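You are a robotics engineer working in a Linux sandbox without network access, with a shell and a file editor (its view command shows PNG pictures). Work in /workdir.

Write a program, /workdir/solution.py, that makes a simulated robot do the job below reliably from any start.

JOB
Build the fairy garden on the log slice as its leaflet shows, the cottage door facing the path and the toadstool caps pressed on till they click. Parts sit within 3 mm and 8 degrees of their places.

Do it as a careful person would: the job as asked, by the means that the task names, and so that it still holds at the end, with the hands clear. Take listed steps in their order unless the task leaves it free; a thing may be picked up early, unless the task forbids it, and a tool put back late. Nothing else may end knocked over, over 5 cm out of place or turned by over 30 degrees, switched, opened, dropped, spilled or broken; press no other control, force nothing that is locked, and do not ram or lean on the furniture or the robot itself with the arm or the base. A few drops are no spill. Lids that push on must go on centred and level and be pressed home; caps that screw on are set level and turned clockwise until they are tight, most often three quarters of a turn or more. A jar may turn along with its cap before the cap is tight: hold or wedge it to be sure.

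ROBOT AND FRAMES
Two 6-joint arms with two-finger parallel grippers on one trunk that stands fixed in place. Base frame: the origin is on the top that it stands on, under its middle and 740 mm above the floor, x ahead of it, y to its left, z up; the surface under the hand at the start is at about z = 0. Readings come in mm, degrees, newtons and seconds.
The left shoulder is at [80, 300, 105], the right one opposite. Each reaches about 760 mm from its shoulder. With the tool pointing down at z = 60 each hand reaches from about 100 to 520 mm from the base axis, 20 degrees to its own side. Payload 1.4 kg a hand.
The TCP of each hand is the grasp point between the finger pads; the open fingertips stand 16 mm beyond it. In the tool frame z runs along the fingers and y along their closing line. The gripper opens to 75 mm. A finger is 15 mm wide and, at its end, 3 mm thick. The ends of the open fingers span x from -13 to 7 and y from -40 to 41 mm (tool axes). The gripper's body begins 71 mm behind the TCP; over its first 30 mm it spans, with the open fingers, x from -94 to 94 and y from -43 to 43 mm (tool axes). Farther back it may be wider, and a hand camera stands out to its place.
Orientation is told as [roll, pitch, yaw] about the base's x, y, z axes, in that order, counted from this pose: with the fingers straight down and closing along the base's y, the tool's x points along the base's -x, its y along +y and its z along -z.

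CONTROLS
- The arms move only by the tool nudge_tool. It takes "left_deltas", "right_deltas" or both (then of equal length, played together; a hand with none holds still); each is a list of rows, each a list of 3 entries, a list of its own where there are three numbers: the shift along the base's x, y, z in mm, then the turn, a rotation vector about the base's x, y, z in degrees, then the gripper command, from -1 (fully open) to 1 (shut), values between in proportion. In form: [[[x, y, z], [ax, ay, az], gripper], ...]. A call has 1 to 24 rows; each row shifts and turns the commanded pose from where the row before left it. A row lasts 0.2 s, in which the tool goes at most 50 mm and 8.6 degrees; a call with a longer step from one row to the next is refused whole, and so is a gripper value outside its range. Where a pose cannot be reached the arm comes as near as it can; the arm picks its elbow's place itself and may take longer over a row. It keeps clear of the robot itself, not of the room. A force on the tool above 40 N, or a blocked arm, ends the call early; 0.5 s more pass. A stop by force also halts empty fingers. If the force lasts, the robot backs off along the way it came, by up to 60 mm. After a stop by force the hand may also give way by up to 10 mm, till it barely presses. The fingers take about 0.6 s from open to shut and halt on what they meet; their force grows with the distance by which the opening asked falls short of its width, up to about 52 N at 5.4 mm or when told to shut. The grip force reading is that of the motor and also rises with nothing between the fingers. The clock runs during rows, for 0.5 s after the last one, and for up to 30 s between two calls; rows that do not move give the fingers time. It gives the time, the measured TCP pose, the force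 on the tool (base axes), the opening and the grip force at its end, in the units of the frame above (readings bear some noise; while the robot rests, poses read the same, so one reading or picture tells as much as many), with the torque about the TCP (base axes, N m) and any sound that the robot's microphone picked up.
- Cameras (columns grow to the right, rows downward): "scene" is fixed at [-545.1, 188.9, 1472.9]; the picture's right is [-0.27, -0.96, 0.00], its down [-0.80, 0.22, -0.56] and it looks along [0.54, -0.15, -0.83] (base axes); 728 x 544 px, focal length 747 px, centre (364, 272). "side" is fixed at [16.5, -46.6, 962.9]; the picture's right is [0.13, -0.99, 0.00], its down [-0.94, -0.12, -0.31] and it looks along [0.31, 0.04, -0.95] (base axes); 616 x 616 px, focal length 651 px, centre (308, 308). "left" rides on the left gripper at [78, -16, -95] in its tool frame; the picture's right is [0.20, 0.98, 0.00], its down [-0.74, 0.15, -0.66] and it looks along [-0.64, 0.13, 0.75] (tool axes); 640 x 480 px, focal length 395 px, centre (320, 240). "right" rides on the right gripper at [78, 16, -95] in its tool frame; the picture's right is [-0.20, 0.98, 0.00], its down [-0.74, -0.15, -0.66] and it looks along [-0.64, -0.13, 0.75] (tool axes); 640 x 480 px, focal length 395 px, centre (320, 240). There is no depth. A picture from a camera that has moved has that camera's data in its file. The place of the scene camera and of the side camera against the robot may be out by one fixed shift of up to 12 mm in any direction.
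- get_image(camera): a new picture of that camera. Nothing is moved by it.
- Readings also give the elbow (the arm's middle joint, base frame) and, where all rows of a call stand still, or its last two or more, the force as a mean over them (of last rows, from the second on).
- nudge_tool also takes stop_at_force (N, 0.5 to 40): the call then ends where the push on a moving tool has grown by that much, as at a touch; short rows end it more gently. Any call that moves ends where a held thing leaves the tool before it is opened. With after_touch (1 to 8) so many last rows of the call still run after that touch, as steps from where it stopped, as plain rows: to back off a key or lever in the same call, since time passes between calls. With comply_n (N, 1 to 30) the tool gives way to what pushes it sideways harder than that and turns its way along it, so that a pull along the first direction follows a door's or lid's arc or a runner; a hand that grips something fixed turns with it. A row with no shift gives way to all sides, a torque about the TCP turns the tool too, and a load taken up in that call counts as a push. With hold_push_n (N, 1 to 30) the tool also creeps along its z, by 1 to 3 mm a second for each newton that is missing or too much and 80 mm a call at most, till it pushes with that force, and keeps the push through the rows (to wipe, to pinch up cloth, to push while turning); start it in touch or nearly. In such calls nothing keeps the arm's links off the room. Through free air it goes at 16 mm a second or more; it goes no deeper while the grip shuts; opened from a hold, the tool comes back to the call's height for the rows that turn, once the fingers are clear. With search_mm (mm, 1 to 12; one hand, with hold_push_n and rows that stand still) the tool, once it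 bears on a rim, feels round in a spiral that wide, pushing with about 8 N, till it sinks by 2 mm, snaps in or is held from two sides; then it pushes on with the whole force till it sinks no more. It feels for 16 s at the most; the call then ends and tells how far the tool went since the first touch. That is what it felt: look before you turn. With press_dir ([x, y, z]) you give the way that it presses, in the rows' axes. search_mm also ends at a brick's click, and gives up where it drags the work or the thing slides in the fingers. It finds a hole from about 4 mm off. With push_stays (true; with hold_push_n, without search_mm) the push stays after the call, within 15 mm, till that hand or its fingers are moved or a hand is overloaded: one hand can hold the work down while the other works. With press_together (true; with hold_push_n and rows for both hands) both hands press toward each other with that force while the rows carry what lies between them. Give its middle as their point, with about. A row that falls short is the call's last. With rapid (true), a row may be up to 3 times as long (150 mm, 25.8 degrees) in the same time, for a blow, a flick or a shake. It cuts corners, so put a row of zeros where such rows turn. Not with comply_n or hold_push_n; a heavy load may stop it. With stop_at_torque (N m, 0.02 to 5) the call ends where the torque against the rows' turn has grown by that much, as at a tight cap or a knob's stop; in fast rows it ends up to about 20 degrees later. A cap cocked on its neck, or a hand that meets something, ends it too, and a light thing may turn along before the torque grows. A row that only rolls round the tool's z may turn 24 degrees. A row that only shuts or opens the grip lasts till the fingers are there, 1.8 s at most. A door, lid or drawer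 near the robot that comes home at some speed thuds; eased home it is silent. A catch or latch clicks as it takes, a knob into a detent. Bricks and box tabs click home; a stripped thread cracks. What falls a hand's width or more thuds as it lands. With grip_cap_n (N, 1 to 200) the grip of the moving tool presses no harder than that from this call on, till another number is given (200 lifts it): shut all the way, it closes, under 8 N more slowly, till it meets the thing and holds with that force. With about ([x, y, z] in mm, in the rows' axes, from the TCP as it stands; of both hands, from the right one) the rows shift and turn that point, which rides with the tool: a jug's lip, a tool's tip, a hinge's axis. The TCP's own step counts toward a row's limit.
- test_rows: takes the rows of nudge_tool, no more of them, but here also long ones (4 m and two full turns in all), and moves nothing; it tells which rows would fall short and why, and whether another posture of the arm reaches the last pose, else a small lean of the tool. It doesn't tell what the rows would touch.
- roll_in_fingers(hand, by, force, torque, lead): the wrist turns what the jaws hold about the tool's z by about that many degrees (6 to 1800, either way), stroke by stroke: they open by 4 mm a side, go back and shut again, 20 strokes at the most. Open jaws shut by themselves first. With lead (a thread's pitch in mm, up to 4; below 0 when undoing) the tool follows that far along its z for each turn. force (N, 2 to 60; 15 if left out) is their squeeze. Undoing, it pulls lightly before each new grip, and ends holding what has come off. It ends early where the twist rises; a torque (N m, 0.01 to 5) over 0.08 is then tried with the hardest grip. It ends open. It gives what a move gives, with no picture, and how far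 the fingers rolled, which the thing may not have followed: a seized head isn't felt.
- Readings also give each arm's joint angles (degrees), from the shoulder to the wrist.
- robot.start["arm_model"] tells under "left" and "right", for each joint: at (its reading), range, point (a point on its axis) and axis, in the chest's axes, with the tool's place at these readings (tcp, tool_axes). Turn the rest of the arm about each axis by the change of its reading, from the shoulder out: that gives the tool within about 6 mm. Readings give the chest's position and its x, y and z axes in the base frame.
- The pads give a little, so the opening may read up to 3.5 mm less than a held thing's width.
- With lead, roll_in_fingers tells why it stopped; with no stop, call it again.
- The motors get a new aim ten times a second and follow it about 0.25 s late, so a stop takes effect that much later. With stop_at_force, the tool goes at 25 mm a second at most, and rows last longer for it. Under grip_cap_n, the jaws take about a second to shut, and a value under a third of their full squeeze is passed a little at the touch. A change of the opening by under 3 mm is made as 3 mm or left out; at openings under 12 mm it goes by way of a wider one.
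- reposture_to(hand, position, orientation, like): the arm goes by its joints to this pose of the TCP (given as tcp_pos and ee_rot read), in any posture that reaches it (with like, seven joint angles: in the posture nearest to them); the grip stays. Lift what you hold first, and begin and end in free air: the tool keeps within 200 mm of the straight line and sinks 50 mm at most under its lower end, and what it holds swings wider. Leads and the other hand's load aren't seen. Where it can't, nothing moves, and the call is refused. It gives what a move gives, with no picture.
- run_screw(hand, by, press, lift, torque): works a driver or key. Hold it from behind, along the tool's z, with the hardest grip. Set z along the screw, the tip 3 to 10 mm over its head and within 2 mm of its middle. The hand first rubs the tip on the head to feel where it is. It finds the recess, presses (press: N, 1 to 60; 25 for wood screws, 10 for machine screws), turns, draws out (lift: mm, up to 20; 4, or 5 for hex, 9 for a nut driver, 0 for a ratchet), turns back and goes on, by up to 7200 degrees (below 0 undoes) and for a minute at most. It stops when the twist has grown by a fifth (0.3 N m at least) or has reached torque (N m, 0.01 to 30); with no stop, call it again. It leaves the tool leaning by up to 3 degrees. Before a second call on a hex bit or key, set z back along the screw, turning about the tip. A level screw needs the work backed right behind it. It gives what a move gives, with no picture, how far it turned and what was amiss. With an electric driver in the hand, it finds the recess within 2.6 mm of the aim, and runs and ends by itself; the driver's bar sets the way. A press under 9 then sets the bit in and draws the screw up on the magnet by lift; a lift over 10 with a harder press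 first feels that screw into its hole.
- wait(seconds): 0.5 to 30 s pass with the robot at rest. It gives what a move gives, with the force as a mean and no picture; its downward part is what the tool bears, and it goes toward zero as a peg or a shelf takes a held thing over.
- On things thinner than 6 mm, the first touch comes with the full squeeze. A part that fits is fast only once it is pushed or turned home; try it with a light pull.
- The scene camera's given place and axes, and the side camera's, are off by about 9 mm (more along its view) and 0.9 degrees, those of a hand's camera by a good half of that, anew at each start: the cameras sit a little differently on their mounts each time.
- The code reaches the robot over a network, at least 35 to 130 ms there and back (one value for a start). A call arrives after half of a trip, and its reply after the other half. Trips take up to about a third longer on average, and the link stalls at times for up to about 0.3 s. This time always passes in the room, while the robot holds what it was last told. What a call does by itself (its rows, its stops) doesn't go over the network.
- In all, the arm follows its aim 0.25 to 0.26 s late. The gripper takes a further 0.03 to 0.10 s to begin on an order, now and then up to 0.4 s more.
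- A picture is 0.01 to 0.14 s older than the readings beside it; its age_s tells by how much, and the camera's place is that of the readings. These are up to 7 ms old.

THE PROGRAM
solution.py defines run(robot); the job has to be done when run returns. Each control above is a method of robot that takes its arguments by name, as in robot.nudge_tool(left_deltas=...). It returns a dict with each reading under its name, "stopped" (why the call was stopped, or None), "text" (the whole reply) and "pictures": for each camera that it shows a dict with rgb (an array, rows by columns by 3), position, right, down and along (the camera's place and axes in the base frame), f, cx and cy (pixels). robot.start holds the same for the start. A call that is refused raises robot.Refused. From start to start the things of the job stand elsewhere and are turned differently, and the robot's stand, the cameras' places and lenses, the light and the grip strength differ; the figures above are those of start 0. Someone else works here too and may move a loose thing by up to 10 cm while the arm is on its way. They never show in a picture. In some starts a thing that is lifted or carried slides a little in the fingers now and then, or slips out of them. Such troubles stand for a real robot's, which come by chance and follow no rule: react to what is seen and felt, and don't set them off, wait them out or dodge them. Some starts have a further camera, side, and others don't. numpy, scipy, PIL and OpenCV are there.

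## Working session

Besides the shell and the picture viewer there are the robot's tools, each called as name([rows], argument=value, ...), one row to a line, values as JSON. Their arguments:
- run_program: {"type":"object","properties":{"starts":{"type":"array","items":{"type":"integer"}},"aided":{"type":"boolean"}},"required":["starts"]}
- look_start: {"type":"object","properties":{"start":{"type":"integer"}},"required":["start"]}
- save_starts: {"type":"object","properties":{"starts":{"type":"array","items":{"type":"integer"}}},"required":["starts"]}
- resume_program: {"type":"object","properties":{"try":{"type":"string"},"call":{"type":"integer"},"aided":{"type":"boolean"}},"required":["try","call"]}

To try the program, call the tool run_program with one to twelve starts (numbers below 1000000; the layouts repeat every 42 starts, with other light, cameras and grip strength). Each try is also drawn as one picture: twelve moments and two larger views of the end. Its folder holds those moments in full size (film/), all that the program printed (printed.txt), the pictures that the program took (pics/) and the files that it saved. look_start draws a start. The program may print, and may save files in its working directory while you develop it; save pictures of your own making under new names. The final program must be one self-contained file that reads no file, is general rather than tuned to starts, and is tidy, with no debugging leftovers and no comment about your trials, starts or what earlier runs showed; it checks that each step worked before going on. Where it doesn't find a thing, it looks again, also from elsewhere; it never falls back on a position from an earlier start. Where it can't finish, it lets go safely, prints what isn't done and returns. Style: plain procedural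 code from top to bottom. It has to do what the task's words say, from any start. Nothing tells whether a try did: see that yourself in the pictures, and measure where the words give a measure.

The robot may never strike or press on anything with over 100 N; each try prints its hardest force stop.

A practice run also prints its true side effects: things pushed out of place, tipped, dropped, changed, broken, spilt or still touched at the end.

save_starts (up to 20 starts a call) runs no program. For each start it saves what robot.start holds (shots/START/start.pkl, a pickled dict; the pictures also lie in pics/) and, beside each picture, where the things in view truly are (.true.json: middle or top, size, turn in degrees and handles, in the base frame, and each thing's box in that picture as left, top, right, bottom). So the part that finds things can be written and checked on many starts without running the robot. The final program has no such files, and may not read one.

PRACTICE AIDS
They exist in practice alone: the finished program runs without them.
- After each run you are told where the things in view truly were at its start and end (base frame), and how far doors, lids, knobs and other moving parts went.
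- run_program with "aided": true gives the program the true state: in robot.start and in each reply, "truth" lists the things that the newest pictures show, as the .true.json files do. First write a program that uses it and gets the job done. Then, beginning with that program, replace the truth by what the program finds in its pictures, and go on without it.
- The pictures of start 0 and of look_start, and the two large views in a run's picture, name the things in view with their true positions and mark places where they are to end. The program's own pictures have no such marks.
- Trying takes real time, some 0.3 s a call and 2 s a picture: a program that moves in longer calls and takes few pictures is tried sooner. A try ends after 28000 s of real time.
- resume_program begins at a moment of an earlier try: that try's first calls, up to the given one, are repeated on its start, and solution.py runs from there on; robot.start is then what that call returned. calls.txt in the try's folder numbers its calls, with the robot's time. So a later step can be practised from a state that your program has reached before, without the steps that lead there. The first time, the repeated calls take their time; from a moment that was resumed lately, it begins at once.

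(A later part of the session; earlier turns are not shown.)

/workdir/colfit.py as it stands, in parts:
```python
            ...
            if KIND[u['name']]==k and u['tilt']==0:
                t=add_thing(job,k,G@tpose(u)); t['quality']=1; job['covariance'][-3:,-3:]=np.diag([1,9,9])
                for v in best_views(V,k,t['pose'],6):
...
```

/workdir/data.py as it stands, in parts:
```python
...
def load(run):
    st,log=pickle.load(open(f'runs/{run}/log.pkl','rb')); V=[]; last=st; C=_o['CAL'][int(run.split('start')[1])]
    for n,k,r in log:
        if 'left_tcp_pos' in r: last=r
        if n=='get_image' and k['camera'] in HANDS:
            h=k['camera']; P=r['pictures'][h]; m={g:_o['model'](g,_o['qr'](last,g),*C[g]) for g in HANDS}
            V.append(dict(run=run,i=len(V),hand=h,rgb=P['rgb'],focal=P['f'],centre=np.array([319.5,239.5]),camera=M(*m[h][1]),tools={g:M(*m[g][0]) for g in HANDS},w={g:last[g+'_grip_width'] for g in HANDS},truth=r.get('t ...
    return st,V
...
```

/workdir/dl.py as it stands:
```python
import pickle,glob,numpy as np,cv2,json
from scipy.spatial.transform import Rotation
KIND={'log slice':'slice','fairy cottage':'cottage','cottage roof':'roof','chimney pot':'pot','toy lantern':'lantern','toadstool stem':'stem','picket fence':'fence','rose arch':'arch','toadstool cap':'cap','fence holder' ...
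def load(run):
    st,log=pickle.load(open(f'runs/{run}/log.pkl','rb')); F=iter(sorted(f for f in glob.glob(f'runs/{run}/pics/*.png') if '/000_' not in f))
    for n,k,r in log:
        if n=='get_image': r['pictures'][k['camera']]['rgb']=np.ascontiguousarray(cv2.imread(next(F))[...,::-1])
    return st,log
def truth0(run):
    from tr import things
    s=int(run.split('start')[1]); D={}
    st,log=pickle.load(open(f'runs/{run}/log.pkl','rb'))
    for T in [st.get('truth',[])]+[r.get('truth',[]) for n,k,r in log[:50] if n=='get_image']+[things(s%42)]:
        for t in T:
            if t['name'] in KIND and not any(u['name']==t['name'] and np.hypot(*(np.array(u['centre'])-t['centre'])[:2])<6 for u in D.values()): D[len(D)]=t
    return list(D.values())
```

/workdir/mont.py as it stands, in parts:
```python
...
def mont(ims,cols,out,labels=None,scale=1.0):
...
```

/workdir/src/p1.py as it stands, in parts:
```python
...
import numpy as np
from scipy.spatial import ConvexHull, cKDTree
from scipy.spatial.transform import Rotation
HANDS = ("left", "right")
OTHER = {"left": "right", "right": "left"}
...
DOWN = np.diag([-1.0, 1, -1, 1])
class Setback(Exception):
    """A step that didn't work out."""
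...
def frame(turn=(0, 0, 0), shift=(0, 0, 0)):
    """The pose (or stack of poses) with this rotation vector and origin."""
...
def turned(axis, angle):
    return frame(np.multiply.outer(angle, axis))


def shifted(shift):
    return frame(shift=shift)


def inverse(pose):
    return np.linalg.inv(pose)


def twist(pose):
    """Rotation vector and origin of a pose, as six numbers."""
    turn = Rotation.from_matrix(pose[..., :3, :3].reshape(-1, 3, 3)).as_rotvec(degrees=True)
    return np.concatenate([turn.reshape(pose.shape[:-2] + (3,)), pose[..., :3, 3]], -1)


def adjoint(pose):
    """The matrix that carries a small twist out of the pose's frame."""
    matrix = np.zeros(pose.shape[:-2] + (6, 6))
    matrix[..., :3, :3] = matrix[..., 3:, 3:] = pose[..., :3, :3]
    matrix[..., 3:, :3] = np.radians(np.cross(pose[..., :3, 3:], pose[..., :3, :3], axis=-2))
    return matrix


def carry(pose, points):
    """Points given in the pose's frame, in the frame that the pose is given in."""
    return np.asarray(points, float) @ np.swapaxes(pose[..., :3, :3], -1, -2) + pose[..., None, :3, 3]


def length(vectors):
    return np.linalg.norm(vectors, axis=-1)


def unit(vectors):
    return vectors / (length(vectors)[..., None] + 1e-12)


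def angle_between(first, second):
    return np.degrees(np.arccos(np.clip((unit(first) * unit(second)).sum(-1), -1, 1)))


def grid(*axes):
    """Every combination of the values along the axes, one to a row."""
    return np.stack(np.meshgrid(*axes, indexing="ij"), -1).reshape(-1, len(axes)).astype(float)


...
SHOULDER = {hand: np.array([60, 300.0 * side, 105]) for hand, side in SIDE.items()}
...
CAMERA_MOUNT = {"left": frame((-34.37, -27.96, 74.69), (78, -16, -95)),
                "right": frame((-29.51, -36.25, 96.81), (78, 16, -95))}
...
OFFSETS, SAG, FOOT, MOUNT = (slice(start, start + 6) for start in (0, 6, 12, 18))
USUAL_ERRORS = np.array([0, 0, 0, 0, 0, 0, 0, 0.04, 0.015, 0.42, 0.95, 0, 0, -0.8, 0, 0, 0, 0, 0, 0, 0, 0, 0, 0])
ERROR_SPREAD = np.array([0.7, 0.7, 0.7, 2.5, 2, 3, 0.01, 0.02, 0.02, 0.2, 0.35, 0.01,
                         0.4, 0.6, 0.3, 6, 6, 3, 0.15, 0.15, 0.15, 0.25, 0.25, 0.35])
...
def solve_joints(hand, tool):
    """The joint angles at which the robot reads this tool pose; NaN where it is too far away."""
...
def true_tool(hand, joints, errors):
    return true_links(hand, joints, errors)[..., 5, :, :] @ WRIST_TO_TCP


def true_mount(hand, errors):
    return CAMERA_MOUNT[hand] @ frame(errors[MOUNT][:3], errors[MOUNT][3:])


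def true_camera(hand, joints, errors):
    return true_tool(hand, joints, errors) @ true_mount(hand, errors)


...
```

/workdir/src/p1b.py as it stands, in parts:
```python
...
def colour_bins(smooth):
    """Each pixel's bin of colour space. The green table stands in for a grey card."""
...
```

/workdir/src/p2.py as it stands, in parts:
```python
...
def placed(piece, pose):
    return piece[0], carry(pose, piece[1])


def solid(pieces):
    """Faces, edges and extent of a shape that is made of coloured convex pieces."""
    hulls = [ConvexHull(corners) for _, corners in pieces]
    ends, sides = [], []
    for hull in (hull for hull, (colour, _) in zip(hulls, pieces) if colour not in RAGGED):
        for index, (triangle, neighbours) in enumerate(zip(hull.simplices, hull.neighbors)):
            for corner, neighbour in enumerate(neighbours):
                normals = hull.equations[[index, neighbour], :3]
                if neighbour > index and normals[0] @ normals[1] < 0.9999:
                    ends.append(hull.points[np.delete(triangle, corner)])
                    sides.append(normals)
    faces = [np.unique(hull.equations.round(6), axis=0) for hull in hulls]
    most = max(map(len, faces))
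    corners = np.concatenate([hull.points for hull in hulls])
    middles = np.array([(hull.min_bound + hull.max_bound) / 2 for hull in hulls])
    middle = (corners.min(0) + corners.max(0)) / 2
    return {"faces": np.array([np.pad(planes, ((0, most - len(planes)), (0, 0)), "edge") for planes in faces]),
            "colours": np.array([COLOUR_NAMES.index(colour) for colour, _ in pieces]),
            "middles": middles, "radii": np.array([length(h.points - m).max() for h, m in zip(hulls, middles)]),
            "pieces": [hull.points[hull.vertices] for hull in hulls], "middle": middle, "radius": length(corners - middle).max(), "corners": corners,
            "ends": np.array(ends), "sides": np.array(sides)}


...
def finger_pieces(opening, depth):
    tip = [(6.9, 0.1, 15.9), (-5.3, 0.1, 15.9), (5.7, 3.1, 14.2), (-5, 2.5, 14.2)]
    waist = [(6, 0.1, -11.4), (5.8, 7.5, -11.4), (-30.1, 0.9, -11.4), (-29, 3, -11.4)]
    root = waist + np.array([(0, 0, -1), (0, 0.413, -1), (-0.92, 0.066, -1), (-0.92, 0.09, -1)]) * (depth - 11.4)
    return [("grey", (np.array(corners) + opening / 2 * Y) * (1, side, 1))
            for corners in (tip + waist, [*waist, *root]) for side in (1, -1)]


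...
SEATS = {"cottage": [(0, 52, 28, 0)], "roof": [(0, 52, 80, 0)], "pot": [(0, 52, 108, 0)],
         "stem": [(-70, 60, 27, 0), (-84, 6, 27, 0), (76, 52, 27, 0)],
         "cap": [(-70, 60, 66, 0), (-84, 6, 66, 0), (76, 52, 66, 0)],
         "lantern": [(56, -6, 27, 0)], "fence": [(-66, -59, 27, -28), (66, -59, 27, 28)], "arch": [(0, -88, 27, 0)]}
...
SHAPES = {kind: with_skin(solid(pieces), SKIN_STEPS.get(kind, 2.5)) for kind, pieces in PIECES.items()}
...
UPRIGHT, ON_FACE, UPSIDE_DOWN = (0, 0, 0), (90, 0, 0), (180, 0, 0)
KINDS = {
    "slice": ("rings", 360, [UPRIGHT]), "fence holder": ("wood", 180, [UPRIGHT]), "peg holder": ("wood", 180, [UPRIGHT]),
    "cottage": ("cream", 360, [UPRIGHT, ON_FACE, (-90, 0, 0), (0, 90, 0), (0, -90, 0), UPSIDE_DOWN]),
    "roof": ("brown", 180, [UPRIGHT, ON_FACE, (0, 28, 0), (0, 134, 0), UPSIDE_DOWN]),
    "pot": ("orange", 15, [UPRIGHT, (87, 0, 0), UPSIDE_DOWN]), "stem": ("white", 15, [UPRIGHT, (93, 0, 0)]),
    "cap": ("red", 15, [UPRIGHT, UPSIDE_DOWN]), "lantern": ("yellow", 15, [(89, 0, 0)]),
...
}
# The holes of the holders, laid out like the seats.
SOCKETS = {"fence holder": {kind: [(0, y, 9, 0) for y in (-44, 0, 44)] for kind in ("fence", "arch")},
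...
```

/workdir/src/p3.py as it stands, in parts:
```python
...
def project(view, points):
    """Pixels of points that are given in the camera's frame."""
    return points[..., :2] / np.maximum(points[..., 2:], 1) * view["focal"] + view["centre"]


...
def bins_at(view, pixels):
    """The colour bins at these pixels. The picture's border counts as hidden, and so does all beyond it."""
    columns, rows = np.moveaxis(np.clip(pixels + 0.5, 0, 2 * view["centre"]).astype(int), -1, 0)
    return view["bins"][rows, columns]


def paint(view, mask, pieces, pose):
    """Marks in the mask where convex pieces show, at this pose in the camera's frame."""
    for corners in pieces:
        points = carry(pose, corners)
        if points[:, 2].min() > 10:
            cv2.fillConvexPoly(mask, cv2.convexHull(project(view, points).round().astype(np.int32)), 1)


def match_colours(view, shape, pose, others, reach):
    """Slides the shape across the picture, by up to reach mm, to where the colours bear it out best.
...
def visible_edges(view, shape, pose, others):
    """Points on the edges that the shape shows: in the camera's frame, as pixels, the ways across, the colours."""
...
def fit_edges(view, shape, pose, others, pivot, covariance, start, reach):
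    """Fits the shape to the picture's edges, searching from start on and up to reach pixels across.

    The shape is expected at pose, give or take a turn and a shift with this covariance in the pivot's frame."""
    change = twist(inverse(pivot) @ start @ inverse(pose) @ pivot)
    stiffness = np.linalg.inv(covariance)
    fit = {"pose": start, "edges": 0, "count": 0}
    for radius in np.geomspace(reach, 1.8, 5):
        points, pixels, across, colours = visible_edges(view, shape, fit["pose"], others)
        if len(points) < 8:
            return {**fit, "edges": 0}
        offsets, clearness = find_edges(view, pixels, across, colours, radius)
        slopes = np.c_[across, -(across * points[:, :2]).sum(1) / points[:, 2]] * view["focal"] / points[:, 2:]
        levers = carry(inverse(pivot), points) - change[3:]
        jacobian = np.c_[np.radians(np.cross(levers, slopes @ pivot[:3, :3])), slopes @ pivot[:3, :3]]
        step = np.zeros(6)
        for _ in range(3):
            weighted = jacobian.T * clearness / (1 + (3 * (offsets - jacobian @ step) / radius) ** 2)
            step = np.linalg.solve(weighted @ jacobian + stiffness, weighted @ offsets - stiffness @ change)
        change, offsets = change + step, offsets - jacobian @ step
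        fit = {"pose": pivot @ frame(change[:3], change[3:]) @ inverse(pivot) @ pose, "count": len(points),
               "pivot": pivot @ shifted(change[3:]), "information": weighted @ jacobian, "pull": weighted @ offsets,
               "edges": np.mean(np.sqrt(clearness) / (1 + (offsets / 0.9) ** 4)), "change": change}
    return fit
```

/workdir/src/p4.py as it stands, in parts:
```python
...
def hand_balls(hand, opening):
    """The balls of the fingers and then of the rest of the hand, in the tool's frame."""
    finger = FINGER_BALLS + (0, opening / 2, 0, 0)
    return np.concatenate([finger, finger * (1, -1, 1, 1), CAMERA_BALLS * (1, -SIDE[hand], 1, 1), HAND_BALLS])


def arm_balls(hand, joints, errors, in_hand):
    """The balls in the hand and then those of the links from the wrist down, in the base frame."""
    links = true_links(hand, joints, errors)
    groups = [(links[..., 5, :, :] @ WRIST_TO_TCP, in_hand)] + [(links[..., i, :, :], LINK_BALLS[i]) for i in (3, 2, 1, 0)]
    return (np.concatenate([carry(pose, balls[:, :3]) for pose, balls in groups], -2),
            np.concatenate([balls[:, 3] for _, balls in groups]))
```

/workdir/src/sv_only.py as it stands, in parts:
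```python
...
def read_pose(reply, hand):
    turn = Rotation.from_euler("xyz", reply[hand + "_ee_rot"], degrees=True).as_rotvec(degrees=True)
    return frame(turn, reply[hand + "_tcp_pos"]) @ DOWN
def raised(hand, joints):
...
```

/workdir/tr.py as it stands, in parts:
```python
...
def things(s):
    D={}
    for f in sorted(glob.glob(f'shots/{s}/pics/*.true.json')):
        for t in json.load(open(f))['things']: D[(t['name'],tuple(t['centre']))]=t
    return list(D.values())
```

```bash
cd /workdir; cp -r src src_ctx3
cat > src/p5.py <<'E'


# ---------------------------------------------------------------- views, and what they tell of the arms

GOOD_FIT = 0.25


def joints_now(job, hand):
    turn = Rotation.from_euler("xyz", job["reply"][hand + "_ee_rot"], degrees=True).as_rotvec(degrees=True)
    return solve_joints(hand, frame(turn, job["reply"][hand + "_tcp_pos"]) @ DOWN)


def opening_now(job, hand):
    return job["reply"][hand + "_grip_width"]


def tool_now(job, hand):
    return true_tool(hand, joints_now(job, hand), job["errors"][hand])


def view_of(rgb, focal):
    smooth = cv2.GaussianBlur(rgb, (0, 0), 0.6)
    centre = (np.array(rgb.shape[1::-1]) - 1) / 2
    return {"smooth": smooth, "bins": colour_bins(smooth), "focal": focal, "centre": centre}


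def take_view(job, hand):
    """A new picture from a hand's camera, once the arm has stopped swinging, with the camera's pose."""
    for _ in range(5):
        joints = joints_now(job, hand)
        job["reply"] = job["robot"].wait(seconds=0.5)
        if abs(joints_now(job, hand) - joints).max() < 0.2:
            break
    picture = job["robot"].get_image(camera=hand)["pictures"][hand]
    joints = joints_now(job, hand)
    view = {**view_of(picture["rgb"], picture["f"]), "hand": hand, "joints": joints,
            "camera": true_camera(hand, joints, job["errors"][hand]), "opening": opening_now(job, hand),
            "other joints": joints_now(job, OTHER[hand])}
    job["views"].append(view)
    return view


def hide_robot(job, view):
    """Marks the pixels that show the robot or what it holds, and the picture's border, as hidden."""
    hand, other = view["hand"], OTHER[view["hand"]]
    mask = np.ones(view["bins"].shape, np.uint8)
    mask[3:round(0.85 * len(mask)), 3:-3] = 0
    tool = inverse(true_mount(hand, job["errors"][hand]))
    paint(view, mask, [corners for _, corners in finger_pieces(view["opening"], 62)], tool)
    if job["load"] and job["load"]["hand"] == hand:
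        paint(view, mask, SHAPES[job["load"]["kind"]]["pieces"], tool @ job["load"]["pose"])
    for centres, radii in (arm_balls(hand, view["joints"], job["errors"][hand], np.zeros((0, 4))),
                           arm_balls(other, view["other joints"], job["errors"][other], hand_balls(other, 75)),
                           (MAST_BALLS[:, :3], MAST_BALLS[:, 3])):
        for centre, radius in zip(carry(inverse(view["camera"]), centres), radii):
            if centre[2] > 2 * radius:
                pixel = project(view, centre).astype(int).tolist()
                cv2.circle(mask, pixel, int(radius * view["focal"] / centre[2]), 1, -1)
    view["bins"][mask > 0] = HIDDEN
    return view


def look(job, hand):
    return hide_robot(job, take_view(job, hand))


def find_mount(job, hand):
    """Finds how the camera sits on its hand, from the open fingers in the mean of its pictures."""
    views = [view for view in job["views"] if view["hand"] == hand]
    view = view_of(np.uint8(np.mean([view["smooth"] for view in views], 0)), views[0]["focal"])
    view["bins"][round(0.8 * len(view["bins"])):] = HIDDEN
    pieces = finger_pieces(np.mean([view["opening"] for view in views]), 42)
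    shape = solid([placed(piece, inverse(CAMERA_MOUNT[hand])) for piece in pieces])
    starts = [match_colours(view, shape, shifted(depth * Z), [], 20)[2] for depth in range(-15, 16, 5)]
    covariance = np.diag([0.3, 0.3, 0.3, 6, 6, 6]) ** 2
    fits = [fit_edges(view, shape, np.eye(4), [], np.eye(4), covariance, start, 8) for start in starts]
    fit = max(fits, key=lambda fit: fit["edges"])
    say("mount", hand, twist(inverse(fit["pose"])), fit["edges"], fit["count"])
    if fit["edges"] < 0.3:
        raise Setback("the " + hand + " fingers weren't found in their camera's pictures")
    job["errors"][hand][MOUNT] = job["usual errors"][hand][MOUNT] = twist(inverse(fit["pose"]))


def sighting_slopes(job, view, thing, pivot):
    """How a thing's pose in a view, about the pivot, depends on the arms' errors and the landmarks' places."""
    hand, errors = view["hand"], job["errors"][view["hand"]]
    if "slopes" not in view:
        cameras = np.array([true_camera(hand, view["joints"], errors + change) for change in 0.01 * np.eye(24)])
        view["slopes"] = twist(inverse(true_camera(hand, view["joints"], errors)) @ cameras).T / 0.01
    slopes = np.zeros((6, 48 + 3 * len(job["landmarks"])))
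    slopes[:, 24 * HANDS.index(hand):][:, :24] = -adjoint(inverse(pivot)) @ view["slopes"]
    slopes[2:5, 48 + 3 * thing["number"]:][:, :3] = np.eye(3)
    return slopes


def sighting_noise(pivot):
    """What the model of the arm leaves unexplained in a single view, in degrees and mm."""
    return np.repeat([0.2, 0.5 + 0.0015 * length(pivot[:3, 3])], 3)


def add_sighting(job, view, thing, fit):
    noise = sighting_noise(fit["pivot"])
    strengths, ways = np.linalg.eigh(fit["information"] * np.outer(noise, noise))
    strengths = np.maximum(strengths, 1e-6)
    weights = np.sqrt(strengths / (1 + strengths))
    root = weights[:, None] * ways.T / noise
    job["sightings"].append({
        "hand": view["hand"], "joints": view["joints"], "thing": thing, "root": root,
        "before": inverse(fit["pivot"]), "after": inverse(fit["pose"]) @ fit["pivot"],
        "offset": weights / strengths * (ways.T @ (fit["pull"] * noise)),
        "slopes": root @ sighting_slopes(job, view, thing, fit["pivot"])})
    adjust(job)


def misfits_of(job):
    """How far each sighting is from what the arms' errors and the landmarks' places imply, in units of its noise."""
    misfits = np.zeros((len(job["sightings"]), 6))
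    for hand in HANDS:
        rows = [row for row, sighting in enumerate(job["sightings"]) if sighting["hand"] == hand]
        if rows:
            joints, before, after, roots, offsets = (np.array([job["sightings"][row][key] for row in rows])
                                                     for key in ("joints", "before", "after", "root", "offset"))
            poses = np.array([job["sightings"][row]["thing"]["pose"] for row in rows])
            changes = twist(before @ inverse(true_camera(hand, joints, job["errors"][hand])) @ poses @ after)
            misfits[rows] = (roots @ changes[..., None])[..., 0] - offsets
    return misfits


def adjust(job):
    """Brings the arms' errors and the landmarks' places into line with all sightings."""
    count = len(job["landmarks"])
    stiffness = np.concatenate([ERROR_SPREAD, ERROR_SPREAD, np.tile((5, 25, 25), count)]) ** -2.0
    slopes = np.zeros((6 * len(job["sightings"]), len(stiffness)))
    for row, sighting in enumerate(job["sightings"]):
        slopes[6 * row:6 * row + 6, :sighting["slopes"].shape[1]] = sighting["slopes"]
    for _ in range(4):
        misfits = misfits_of(job)
        weighted = slopes.T * np.repeat(1 / (1 + (misfits ** 2).sum(1) / 12), 6)
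        job["covariance"] = np.linalg.inv(weighted @ slopes + np.diag(stiffness))
        strayed = np.append([job["errors"][hand] - job["usual errors"][hand] for hand in HANDS], np.zeros(3 * count))
        step = -job["covariance"] @ (weighted @ misfits.ravel() + stiffness * strayed)
        for hand, change in zip(HANDS, step[:48].reshape(2, -1)):
            job["errors"][hand] += change
        turns, shifts = np.split(step[48:].reshape(-1, 3), [1], 1)
        middles = np.reshape([middle_of(thing) for thing in job["landmarks"]], (-1, 3))
        for thing, move in zip(job["landmarks"], frame(turns * Z, middles + shifts @ [X, Y]) @ shifted(-middles)):
            thing["pose"] = move @ thing["pose"]
        if abs(slopes @ step).max(initial=0) < 1:
            break
    for hand in HANDS:
        views = [view for view in job["views"] if view["hand"] == hand]
        joints = np.reshape([view["joints"] for view in views], (-1, 6))
        for view, camera in zip(views, true_camera(hand, joints, job["errors"][hand])):
            view["camera"] = camera


# ---------------------------------------------------------------- things

def middle_of(thing):
    return carry(thing["pose"], [SHAPES[thing["kind"]]["middle"]])[0]


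def things_of(job, kind):
    return [thing for thing in job["things"] if thing["kind"] == kind]


def place_on(thing, x, y, z, turn):
    return thing["pose"] @ frame(turn * Z, (x, y, z))


def add_thing(job, kind, pose):
    """Enters a thing at rest. It serves as a landmark for good, also after it has left its place."""
    thing = {"kind": kind, "pose": pose, "number": len(job["landmarks"])}
    job["landmarks"].append(thing)
    job["things"].append(thing)
    adjust(job)
    return thing


def forget(job, thing):
    job["things"] = [other for other in job["things"] if other is not thing]


def scene_for(job, view, thing):
    """The other things that lie near the line of sight to this one, in the camera's frame."""
    shape, back, scene = SHAPES[thing["kind"]], inverse(view["camera"]), []
    way = unit(middle_of(thing) - view["camera"][:3, 3])
    for other in job["things"]:
        aside = length(np.cross(way, middle_of(other) - view["camera"][:3, 3]))
        if other is not thing and aside < shape["radius"] + SHAPES[other["kind"]]["radius"]:
            scene.append((SHAPES[other["kind"]], back @ other["pose"]))
    return scene


def view_worth(view, kind, pose):
    """How well a view would show such a thing: the share of it that is in the picture, and less from afar."""
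    points = carry(inverse(view["camera"]) @ pose, SHAPES[kind]["skin"][::10])
    if points[:, 2].min() < 30:
        return 0
    return np.mean(bins_at(view, project(view, points)) != HIDDEN) ** 2 * 300 / points[:, 2].mean()


def best_views(job, kind, pose, count):
    worth = np.array([view_worth(view, kind, pose) for view in job["views"]])
    return [job["views"][index] for index in np.argsort(-worth)[:count] if worth[index] > 0.12]


def measure(view, kind, pose, others, pivot, covariance):
    """Fits a kind's shape near its expected pose. The fit's quality is high where edges and colours both agree."""
    shape = SHAPES[kind]
    spreads = np.sqrt(np.diag(covariance))
    start = match_colours(view, shape, pose, others, 2 + 3 * spreads[3:].max())[2]
    slack = (1 + np.radians(spreads[:3].max()) * shape["radius"]) * view["focal"] / pivot[2, 3]
    fit = fit_edges(view, shape, pose, others, pivot, covariance, start, np.clip(1.5 * slack, 3, 9))
    score, share, _ = match_colours(view, shape, fit["pose"], others, 0.01)
    return {**fit, "share": share, "quality": fit["edges"] * score / (share + 0.02)}


def sight(job, view, thing):
    """Measures a thing at rest in a view, as far around its expected pose as that is in doubt."""
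    back = inverse(view["camera"])
    pivot = back @ shifted(middle_of(thing))
    slopes = sighting_slopes(job, view, thing, pivot)
    covariance = slopes @ job["covariance"] @ slopes.T + np.diag(2 * sighting_noise(pivot)) ** 2
    return measure(view, thing["kind"], back @ thing["pose"], scene_for(job, view, thing), pivot, covariance)


def mean_quality(fits):
    return sum(fit["quality"] * fit["share"] for fit in fits) / (sum(fit["share"] for fit in fits) + 0.15)


# ---------------------------------------------------------------- finding things

CELL = 5
MAP_X, MAP_Y = np.arange(-250, 900, CELL), np.arange(-850, 851, CELL)
CELLS = grid(MAP_X, MAP_Y, [0])


def bins_of(view, points):
    """The colour bins that a view has for points in the base frame."""
    return bins_at(view, project(view, carry(inverse(view["camera"]), points)))


def covered_by(view, things):
    mask = np.zeros(view["bins"].shape, np.uint8)
    for thing in things:
        paint(view, mask, SHAPES[thing["kind"]]["pieces"], inverse(view["camera"]) @ thing["pose"])
    return mask


def ground_levels(job):
    """For each cell of the map, the height that a loose thing would rest on."""
    levels = np.zeros(len(CELLS))
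    for thing in job["things"]:
        if thing["kind"] in TOPS:
            outline = SHAPES[thing["kind"]]["faces"][0]
            local = carry(inverse(thing["pose"]), CELLS + Z)
            levels[(local @ outline[:, :3].T + outline[:, 3] < 0).all(1)] = TOPS[thing["kind"]]
    return levels


def likely_spots(job, kind, count):
    """The places where the kind's colour stands out most in a patch of its size, apart from known things."""
    shape, colour = SHAPES[kind], COLOUR_NAMES.index(KINDS[kind][0])
    ground = CELLS + np.outer(ground_levels(job), Z)
    known = [thing for thing in job["things"] if kind in TOPS or thing["kind"] not in TOPS]
    bins = np.array([bins_of({**view, "bins": np.where(covered_by(view, known), HIDDEN, view["bins"])},
                             ground + min(shape["middle"][2] + 5, 36) * Z) for view in job["views"]])
    seen = bins != HIDDEN
    share = np.float32((LIKENESS[bins, colour] + seen).sum(0) / (2 * seen.sum(0) + 1)).reshape(len(MAP_X), -1)
    size = np.sqrt(np.ptp(shape["corners"][:, :2], axis=0).prod()) / 3 / CELL
    blobs = cv2.GaussianBlur(share, (0, 0), size) - cv2.GaussianBlur(share, (0, 0), 2.5 * size)
    peaks = np.flatnonzero((blobs >= cv2.dilate(blobs, np.ones((2 * int(size) + 5,) * 2))) & (blobs > 0.04))
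    return ground[peaks[np.argsort(-blobs.ravel()[peaks])][:count]]


def rest_poses(kind, spot):
    """The ways in which such a thing may rest with its middle over a spot on a level surface."""
    shape, (_, period, rests) = SHAPES[kind], KINDS[kind]
    poses = []
    for rest in rests:
        turns = np.arange(0, period if rest in (UPRIGHT, UPSIDE_DOWN) else 360, 6 if kind in TOPS else 15)
        foot = (*carry(frame(rest), [shape["middle"]])[0, :2], carry(frame(rest), shape["corners"])[:, 2].min())
        poses.extend(shifted(spot) @ turned(Z, turns) @ frame(rest, np.negative(foot)))
    return poses


def level_to(view, matched, pose):
    """The pose moved level so that the camera sees it where it was matched."""
    eye, target = view["camera"][:3, 3], (view["camera"] @ matched)[:3, 3]
    return shifted(eye + (target - eye) * (pose[2, 3] - eye[2]) / (target[2] - eye[2]) - pose[:3, 3]) @ pose


def upright_bonus(pose):
    return 0.06 * (pose[2, 2] > 0.99)


def rank_poses(job, kind, poses, reach):
    """The best score and the poses that the colours bear out best: all are tried in one view, a few in others too."""
    totals, shares = np.zeros(len(poses)), np.full(len(poses), 0.1)
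    chosen, poses = range(len(poses)), list(poses)
    for number, view in enumerate(best_views(job, kind, poses[0], 4)):
        others = scene_for(job, view, {"kind": kind, "pose": poses[0]})
        for index in chosen:
            pose = inverse(view["camera"]) @ poses[index]
            score, share, matched = match_colours(view, SHAPES[kind], pose, others, reach)
            totals[index] += score
            shares[index] += share
            if number == 0:
                poses[index] = level_to(view, matched, poses[index])
        chosen = sorted(chosen, key=lambda index: -totals[index] / shares[index] - upright_bonus(poses[index]))[:12]
    return totals[chosen[0]] / shares[chosen[0]], [poses[index] for index in chosen]


def choose_pose(job, kind, poses):
    """Lets the edges decide between the first few poses that differ clearly."""
    distinct = []
    for pose in poses:
        if all(length(twist(inverse(other) @ pose)[:3]) > 40 for other in distinct):
            distinct.append(pose)
    if len(distinct) == 1 or kind == "slice":
        return distinct[0]
    views, marks = best_views(job, kind, poses[0], 3), []
    for pose in distinct[:5]:
        thing, covariance = {"kind": kind, "pose": pose}, np.diag([0.3, 0.3, 6, 3, 3, 0.7]) ** 2
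        marks.append(upright_bonus(pose) + mean_quality([
            measure(view, kind, inverse(view["camera"]) @ pose, scene_for(job, view, thing),
                    inverse(view["camera"]) @ shifted(middle_of(thing)), covariance) for view in views]))
    say("choose", np.array(marks), [twist(p)[:3].round().tolist() for p in distinct[:5]])
    return distinct[np.argmax(marks)]


def confirm(job, kind, pose):
    """Enters a thing near this pose, if its shape fits in the views that should show it."""
    known = {key: list(job[key]) for key in ("landmarks", "things", "sightings")}
    thing, fits = add_thing(job, kind, pose), []
    for view in best_views(job, kind, pose, 8):
        fits.append(sight(job, view, thing))
        if fits[-1]["quality"] > GOOD_FIT and fits[-1]["share"] > 0.35:
            add_sighting(job, view, thing, fits[-1])
    say("confirm", kind, middle_of(thing), mean_quality(fits), np.array([f["quality"] for f in fits]))
    if mean_quality(fits) < GOOD_FIT:
        job.update(known)
        adjust(job)


def vacant(job, kind, pose):
    """Whether such a thing could be here without running into the mast or a known thing."""
    middle = middle_of({"kind": kind, "pose": pose})
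    inner = (middle + carry(pose, SHAPES[kind]["skin"][::10])) / 2
    for thing in job["things"]:
        faces = SHAPES[thing["kind"]]["faces"]
        heights = faces[..., :3] @ carry(inverse(thing["pose"]), inner).T + faces[..., 3:]
        if (heights < 0).all(1).any(0).mean() > 0.3 or length(middle - middle_of(thing)) < 10:
            return False
    return length(middle[:2]) > 60


def lacking(job, kind):
    return COUNTS[kind] - len(things_of(job, kind)) - bool(job["load"] and job["load"]["kind"] == kind)


def identify(job, kind, groups, reach):
    """Tries groups of poses, one group to a place, and enters the things of the kind that turn out to be there."""
    ranked = sorted((rank_poses(job, kind, poses, reach) for poses in groups), key=lambda pair: -pair[0])
    say(kind, [(round(float(s), 2), *p[0][:2, 3].round().tolist()) for s, p in ranked])
    for score, poses in ranked:
        if score > 0.35 and lacking(job, kind) and vacant(job, kind, poses[0]):
            confirm(job, kind, choose_pose(job, kind, poses))


def search(job, kinds):
    """Looks in the present views for the things that are lacking, first in the holes that take them."""
    for kind in kinds:
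        if lacking(job, kind):
            sockets = [[place_on(thing, *socket)] for thing in job["things"]
                       for socket in SOCKETS.get(thing["kind"], {}).get(kind, [])]
            identify(job, kind, sockets, 5)
        if lacking(job, kind):
            groups = [rest_poses(kind, spot) for spot in likely_spots(job, kind, lacking(job, kind) + 5)]
            identify(job, kind, groups, max(18, 0.42 * SHAPES[kind]["radius"]))


def map_clutter(job):
    """Points on all else that stands about: columns as high as they hide the bare table from every view."""
    cells = CELLS.reshape(len(MAP_X), -1, 3)[::2, ::2]
    views = []
    for view in job["views"]:
        bare = np.uint8(cv2.blur(LIKENESS[view["bins"], COLOUR_NAMES.index("table")], (5, 5)) > 0.3)
        bare |= cv2.dilate(covered_by(view, job["things"]), np.ones((9, 9))) & (view["bins"] != HIDDEN)
        bare = cv2.morphologyEx(bare, cv2.MORPH_OPEN, np.ones((7, 7)))
        views.append({**view, "bins": np.where(view["bins"] == HIDDEN, HIDDEN, bare)})
    bins = np.array([bins_of(view, cells) for view in views])
    job["bare cells"] = cells[cv2.erode(np.uint8((bins == 1).any(0)), np.ones((9, 9))) > 0]
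    from_feet = np.min([length(cells - SHOULDER[hand] * (1, 1, 0)) for hand in HANDS], 0)
    standing, layers = (bins == 0).any(0) & (from_feet > 130) & (length(cells) > 80), []
    for height in range(5, 500, 10):
        standing &= height < 270 + np.maximum(from_feet - 330, 0)
        standing[standing] = np.all([bins_of(view, cells[standing] + height * Z) != 1 for view in views], 0)
        layers.append(standing.copy())
    layers = np.array(layers)
    level, row, column = np.nonzero(layers & ~binary_erosion(layers, border_value=1))
    job["clutter"] = cells[row, column] + np.outer(5 + 10 * level, Z)
E
python - <<'E'
import re
p='/workdir/src/p1.py'; s=open(p).read()
s=s.replace("from scipy.spatial import Conv","from scipy.ndimage import binary_erosion\nfrom scipy.sparse.csgraph import dijkstra\nfrom scipy.spatial import Conv")
open(p,'w').write(s)
p='/workdir/src/p2.py'; s=open(p).read()
s=s.replace('''            "pieces": [hull.points[hull.vertices] for hull in hulls], "middle": middle, "radius": length(corners - middle).max(), "corners": corners,
            "ends": np.array(ends), "sides": np.array(sides)}''','''            "pieces": [hull.points[hull.vertices] for hull in hulls], "corners": corners, "middle": middle,
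            "radius": length(corners - middle).max(), "ends": np.array(ends), "sides": np.array(sides)}''')
s=s.replace('''    "slice": ("rings", 360, [UPRIGHT]), "fence holder": ("wood", 180, [UPRIGHT]), "peg holder": ("wood", 180, [UPRIGHT]),
''','''    "slice": ("rings", 360, [UPRIGHT]),
    "fence holder": ("wood", 180, [UPRIGHT]), "peg holder": ("wood", 180, [UPRIGHT]),
''')
s=s[:s.index("# The holes of the holders")]+'''# How many there are of each kind, in the order in which they are looked for.
COUNTS = {"slice": 1, "fence holder": 1, "peg holder": 1, "cottage": 1, "roof": 1, "stem": 3, "cap": 3, "arch": 1,
          "fence": 2, "lantern": 1, "pot": 1}
# The things that others stand on or in: the heights of their tops, and their holes.
TOPS = {"slice": 38, "fence holder": 20, "peg holder": 20}
SOCKETS = {"slice": SEATS, "fence holder": {kind: [(0, y, 9, 0) for y in (-44, 0, 44)] for kind in ("fence", "arch")},
           "peg holder": {kind: [(x, 0, 9.5, 0) for x in range(-84, 85, 42)] for kind in ("lantern", "pot")}}
'''
open(p,'w').write(s)
E
cat > off2.py <<'E'
import time,sys,os,copy
os.environ['OPENBLAS_NUM_THREADS']='1'
for f in('p1','p1b','p2','p3','p4','p5','p6','p7','p8'):
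    if os.path.exists(f'src/{f}.py'): exec(compile(open(f'src/{f}.py').read(),f'src/{f}.py','exec'))
cv2.setNumThreads(1)
np.set_printoptions(suppress=True,linewidth=200,precision=2)
from dl import *; from mont import mont
VERB=True
def say(*a):
    if VERB: print(*[np.round(x, 2).tolist() if isinstance(x, (np.ndarray, float, np.floating)) else x for x in a])
class One:
    def get_image(s,camera): return s.r
    def wait(s,seconds): return s.job['reply']
    def test_rows(s,**k): return {'text':'every row is in reach'}
def survey_job(run):
    st,log=load(run); R=One(); job=R.job=dict(robot=R,reply=st,errors={h:USUAL_ERRORS.copy() for h in HANDS},views=[],landmarks=[],things=[],sightings=[],load=None,shunned=[],asked={h:75 for h in HANDS},random=np.random.default_rng(0)); job['usual errors']={h:USUAL_ERRORS.copy() for h in HANDS}
    for n,k,r in log:
        if n=='get_image':
            R.r=r; take_view(job,k['camera'])
            if len(job['views'])==22: break
        elif 'left_tcp_pos' in r: job['reply']=r
    for h in HANDS: find_mount(job,h)
    adjust(job)
    for v in job['views']: hide_robot(job,v)
    return job
def compare(job,run):
    T=truth0(run); A=[];Bq=[];out=[]; used=set()
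    for t in job['things']:
        c=[(length(np.array(u['centre'][:2])-middle_of(t)[:2]),i) for i,u in enumerate(T) if KIND[u['name']]==t['kind']]
        if c and min(c)[0]<30: used.add(min(c)[1]); A.append((t,T[min(c)[1]]))
        else: out.append('FALSE %s %s'%(t['kind'],middle_of(t).round()))
    out+=['MISS %s %s'%(u['name'],u['centre']) for i,u in enumerate(T) if i not in used]
    if len(A)>2:
        a=np.array([middle_of(t)[:2] for t,u in A])@[1,1j]; b=np.array([u['centre'][:2] for t,u in A])@[1,1j]; r=((b-b.mean())*np.conj(a-a.mean())).sum(); r/=abs(r); e=abs((a-a.mean())*r-(b-b.mean()))
        for (t,u),x in zip(A,e):
            tilt=angle_between(t['pose'][:3,2],Z); per=KINDS[t['kind']][1]; dy=(twist(t['pose'])[2]+np.degrees(np.angle(r))-u['yaw']+per/2)%per-per/2
            if abs(tilt-u['tilt'])>10 or (per>15 and abs(dy)>4) or x>4 or abs(middle_of(t)[2]-u['centre'][2])>5: out.append('OFF %s d%.1f tilt %d/%d dyaw %d z %d'%(t['kind'],x,tilt,u['tilt'],dy,middle_of(t)[2]))
        out.insert(0,'gauge %.1f %.2f err %.1f/%.1f'%(abs(a.mean()-b.mean()),np.degrees(np.angle(r)),np.median(e),e.max()))
    return out
def draw(job,v,things=None):
    im=v['smooth'].copy(); im[v['bins']==HIDDEN]//=2
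    for t in things or job['things']:
        if view_worth(v,t['kind'],t['pose'])>0:
            for u in visible_edges(v,SHAPES[t['kind']],inverse(v['camera'])@t['pose'],scene_for(job,v,t))[1]: im[int(round(u[1])),int(round(u[0]))]=(0,255,255)
    return im
def topmap(job):
    im=np.zeros((len(MAP_X)//2+1,len(MAP_Y)//2+1,3),np.uint8)
    ix=lambda P:(np.clip(((P[:,0]-MAP_X[0])/10+.5).astype(int),0,len(im)-1),np.clip(((P[:,1]-MAP_Y[0])/10+.5).astype(int),0,im.shape[1]-1))
    im[ix(job['bare cells'])]=(0,60,0)
    C=job['clutter']; C=C[np.argsort(C[:,2])]; im[ix(C)]=cv2.applyColorMap(np.uint8(np.clip(30+C[:,2]*.6,0,255))[:,None],cv2.COLORMAP_JET)[:,0,::-1]
    for t in job['things']: im[ix(carry(t['pose'],SHAPES[t['kind']]['skin']))]=255
    im[ix(np.array([SHOULDER['left'],SHOULDER['right'],(0,0,0)]))]=(255,0,255)
    return cv2.resize(im[::-1,::-1],None,fx=3,fy=3,interpolation=0)
if __name__=='__main__':
    VERB=len(sys.argv)==2
    for s in sys.argv[1:]:
        t0=time.time(); run='011_start'+s; job=survey_job(run)
        search(job,COUNTS); t1=time.time(); map_clutter(job)
        print(s,'%.0fs %.1fs'%(t1-t0,time.time()-t1),len(job['sightings']),len(job['clutter']),np.percentile(length(misfits_of(job)),[50,90]).round(1),compare(job,run),flush=True)
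        job['robot']=None; pickle.dump(job,open(f'v/job{s}.pkl','wb'))
E
python off2.py 0 1 2 3 4 14 > a.log 2>&1 & python off2.py 17 19 21 24 30 34 > b.log 2>&1; wait; cat a.log b.log | cut -c1-400
```

```text
0 30s 0.9s 107 20388 [1.4 2.3] ['gauge 15.6 0.86 err 0.7/1.8']
1 21s 0.7s 101 16677 [1.1 2.1] ['gauge 5.7 0.43 err 0.6/1.0']
2 25s 0.6s 107 20920 [1.1 1.6] ['gauge 3.7 0.08 err 0.6/1.3']
3 26s 0.6s 95 22106 [1.3 3.2] ['gauge 3.7 1.15 err 0.7/1.8', 'MISS toadstool cap [502.0, 65.0, 10.0]']
4 29s 0.7s 101 25586 [1.6 2.6] ['gauge 10.0 0.76 err 1.4/2.4', 'MISS toadstool stem [166.0, 374.0, 8.0]']
14 23s 0.8s 114 18339 [1.2 1.9] ['gauge 3.6 0.57 err 0.4/1.0']
17 32s 0.9s 113 19371 [1.2 2. ] ['gauge 7.6 0.20 err 0.7/1.4']
19 25s 0.6s 113 27015 [1.2 2.1] ['gauge 7.9 0.11 err 0.5/1.2']
21 22s 1.1s 92 28450 [1.2 2.2] ['gauge 3.6 -0.05 err 0.6/0.9']
24 26s 0.8s 115 18117 [1.2 2.3] ['gauge 4.7 0.45 err 0.6/1.4']
30 22s 0.7s 112 19046 [1.3 2.5] ['gauge 17.1 1.70 err 0.7/1.4', 'OFF cottage d0.7 tilt 0/0 dyaw 179 z 30']
34 24s 0.7s 108 26264 [1.2 2.1] ['gauge 4.6 0.38 err 0.5/0.9']
```

```bash
cd /workdir; cat > t.py <<'E'
from off2 import *
S=(0,1,2,3,4,14,17,19,21,24,30,34)
mont([topmap(pickle.load(open(f'v/job{s}.pkl','rb'))) for s in S],3,'v/a.png',S)
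E
python t.py
```

```text
(no output)
```

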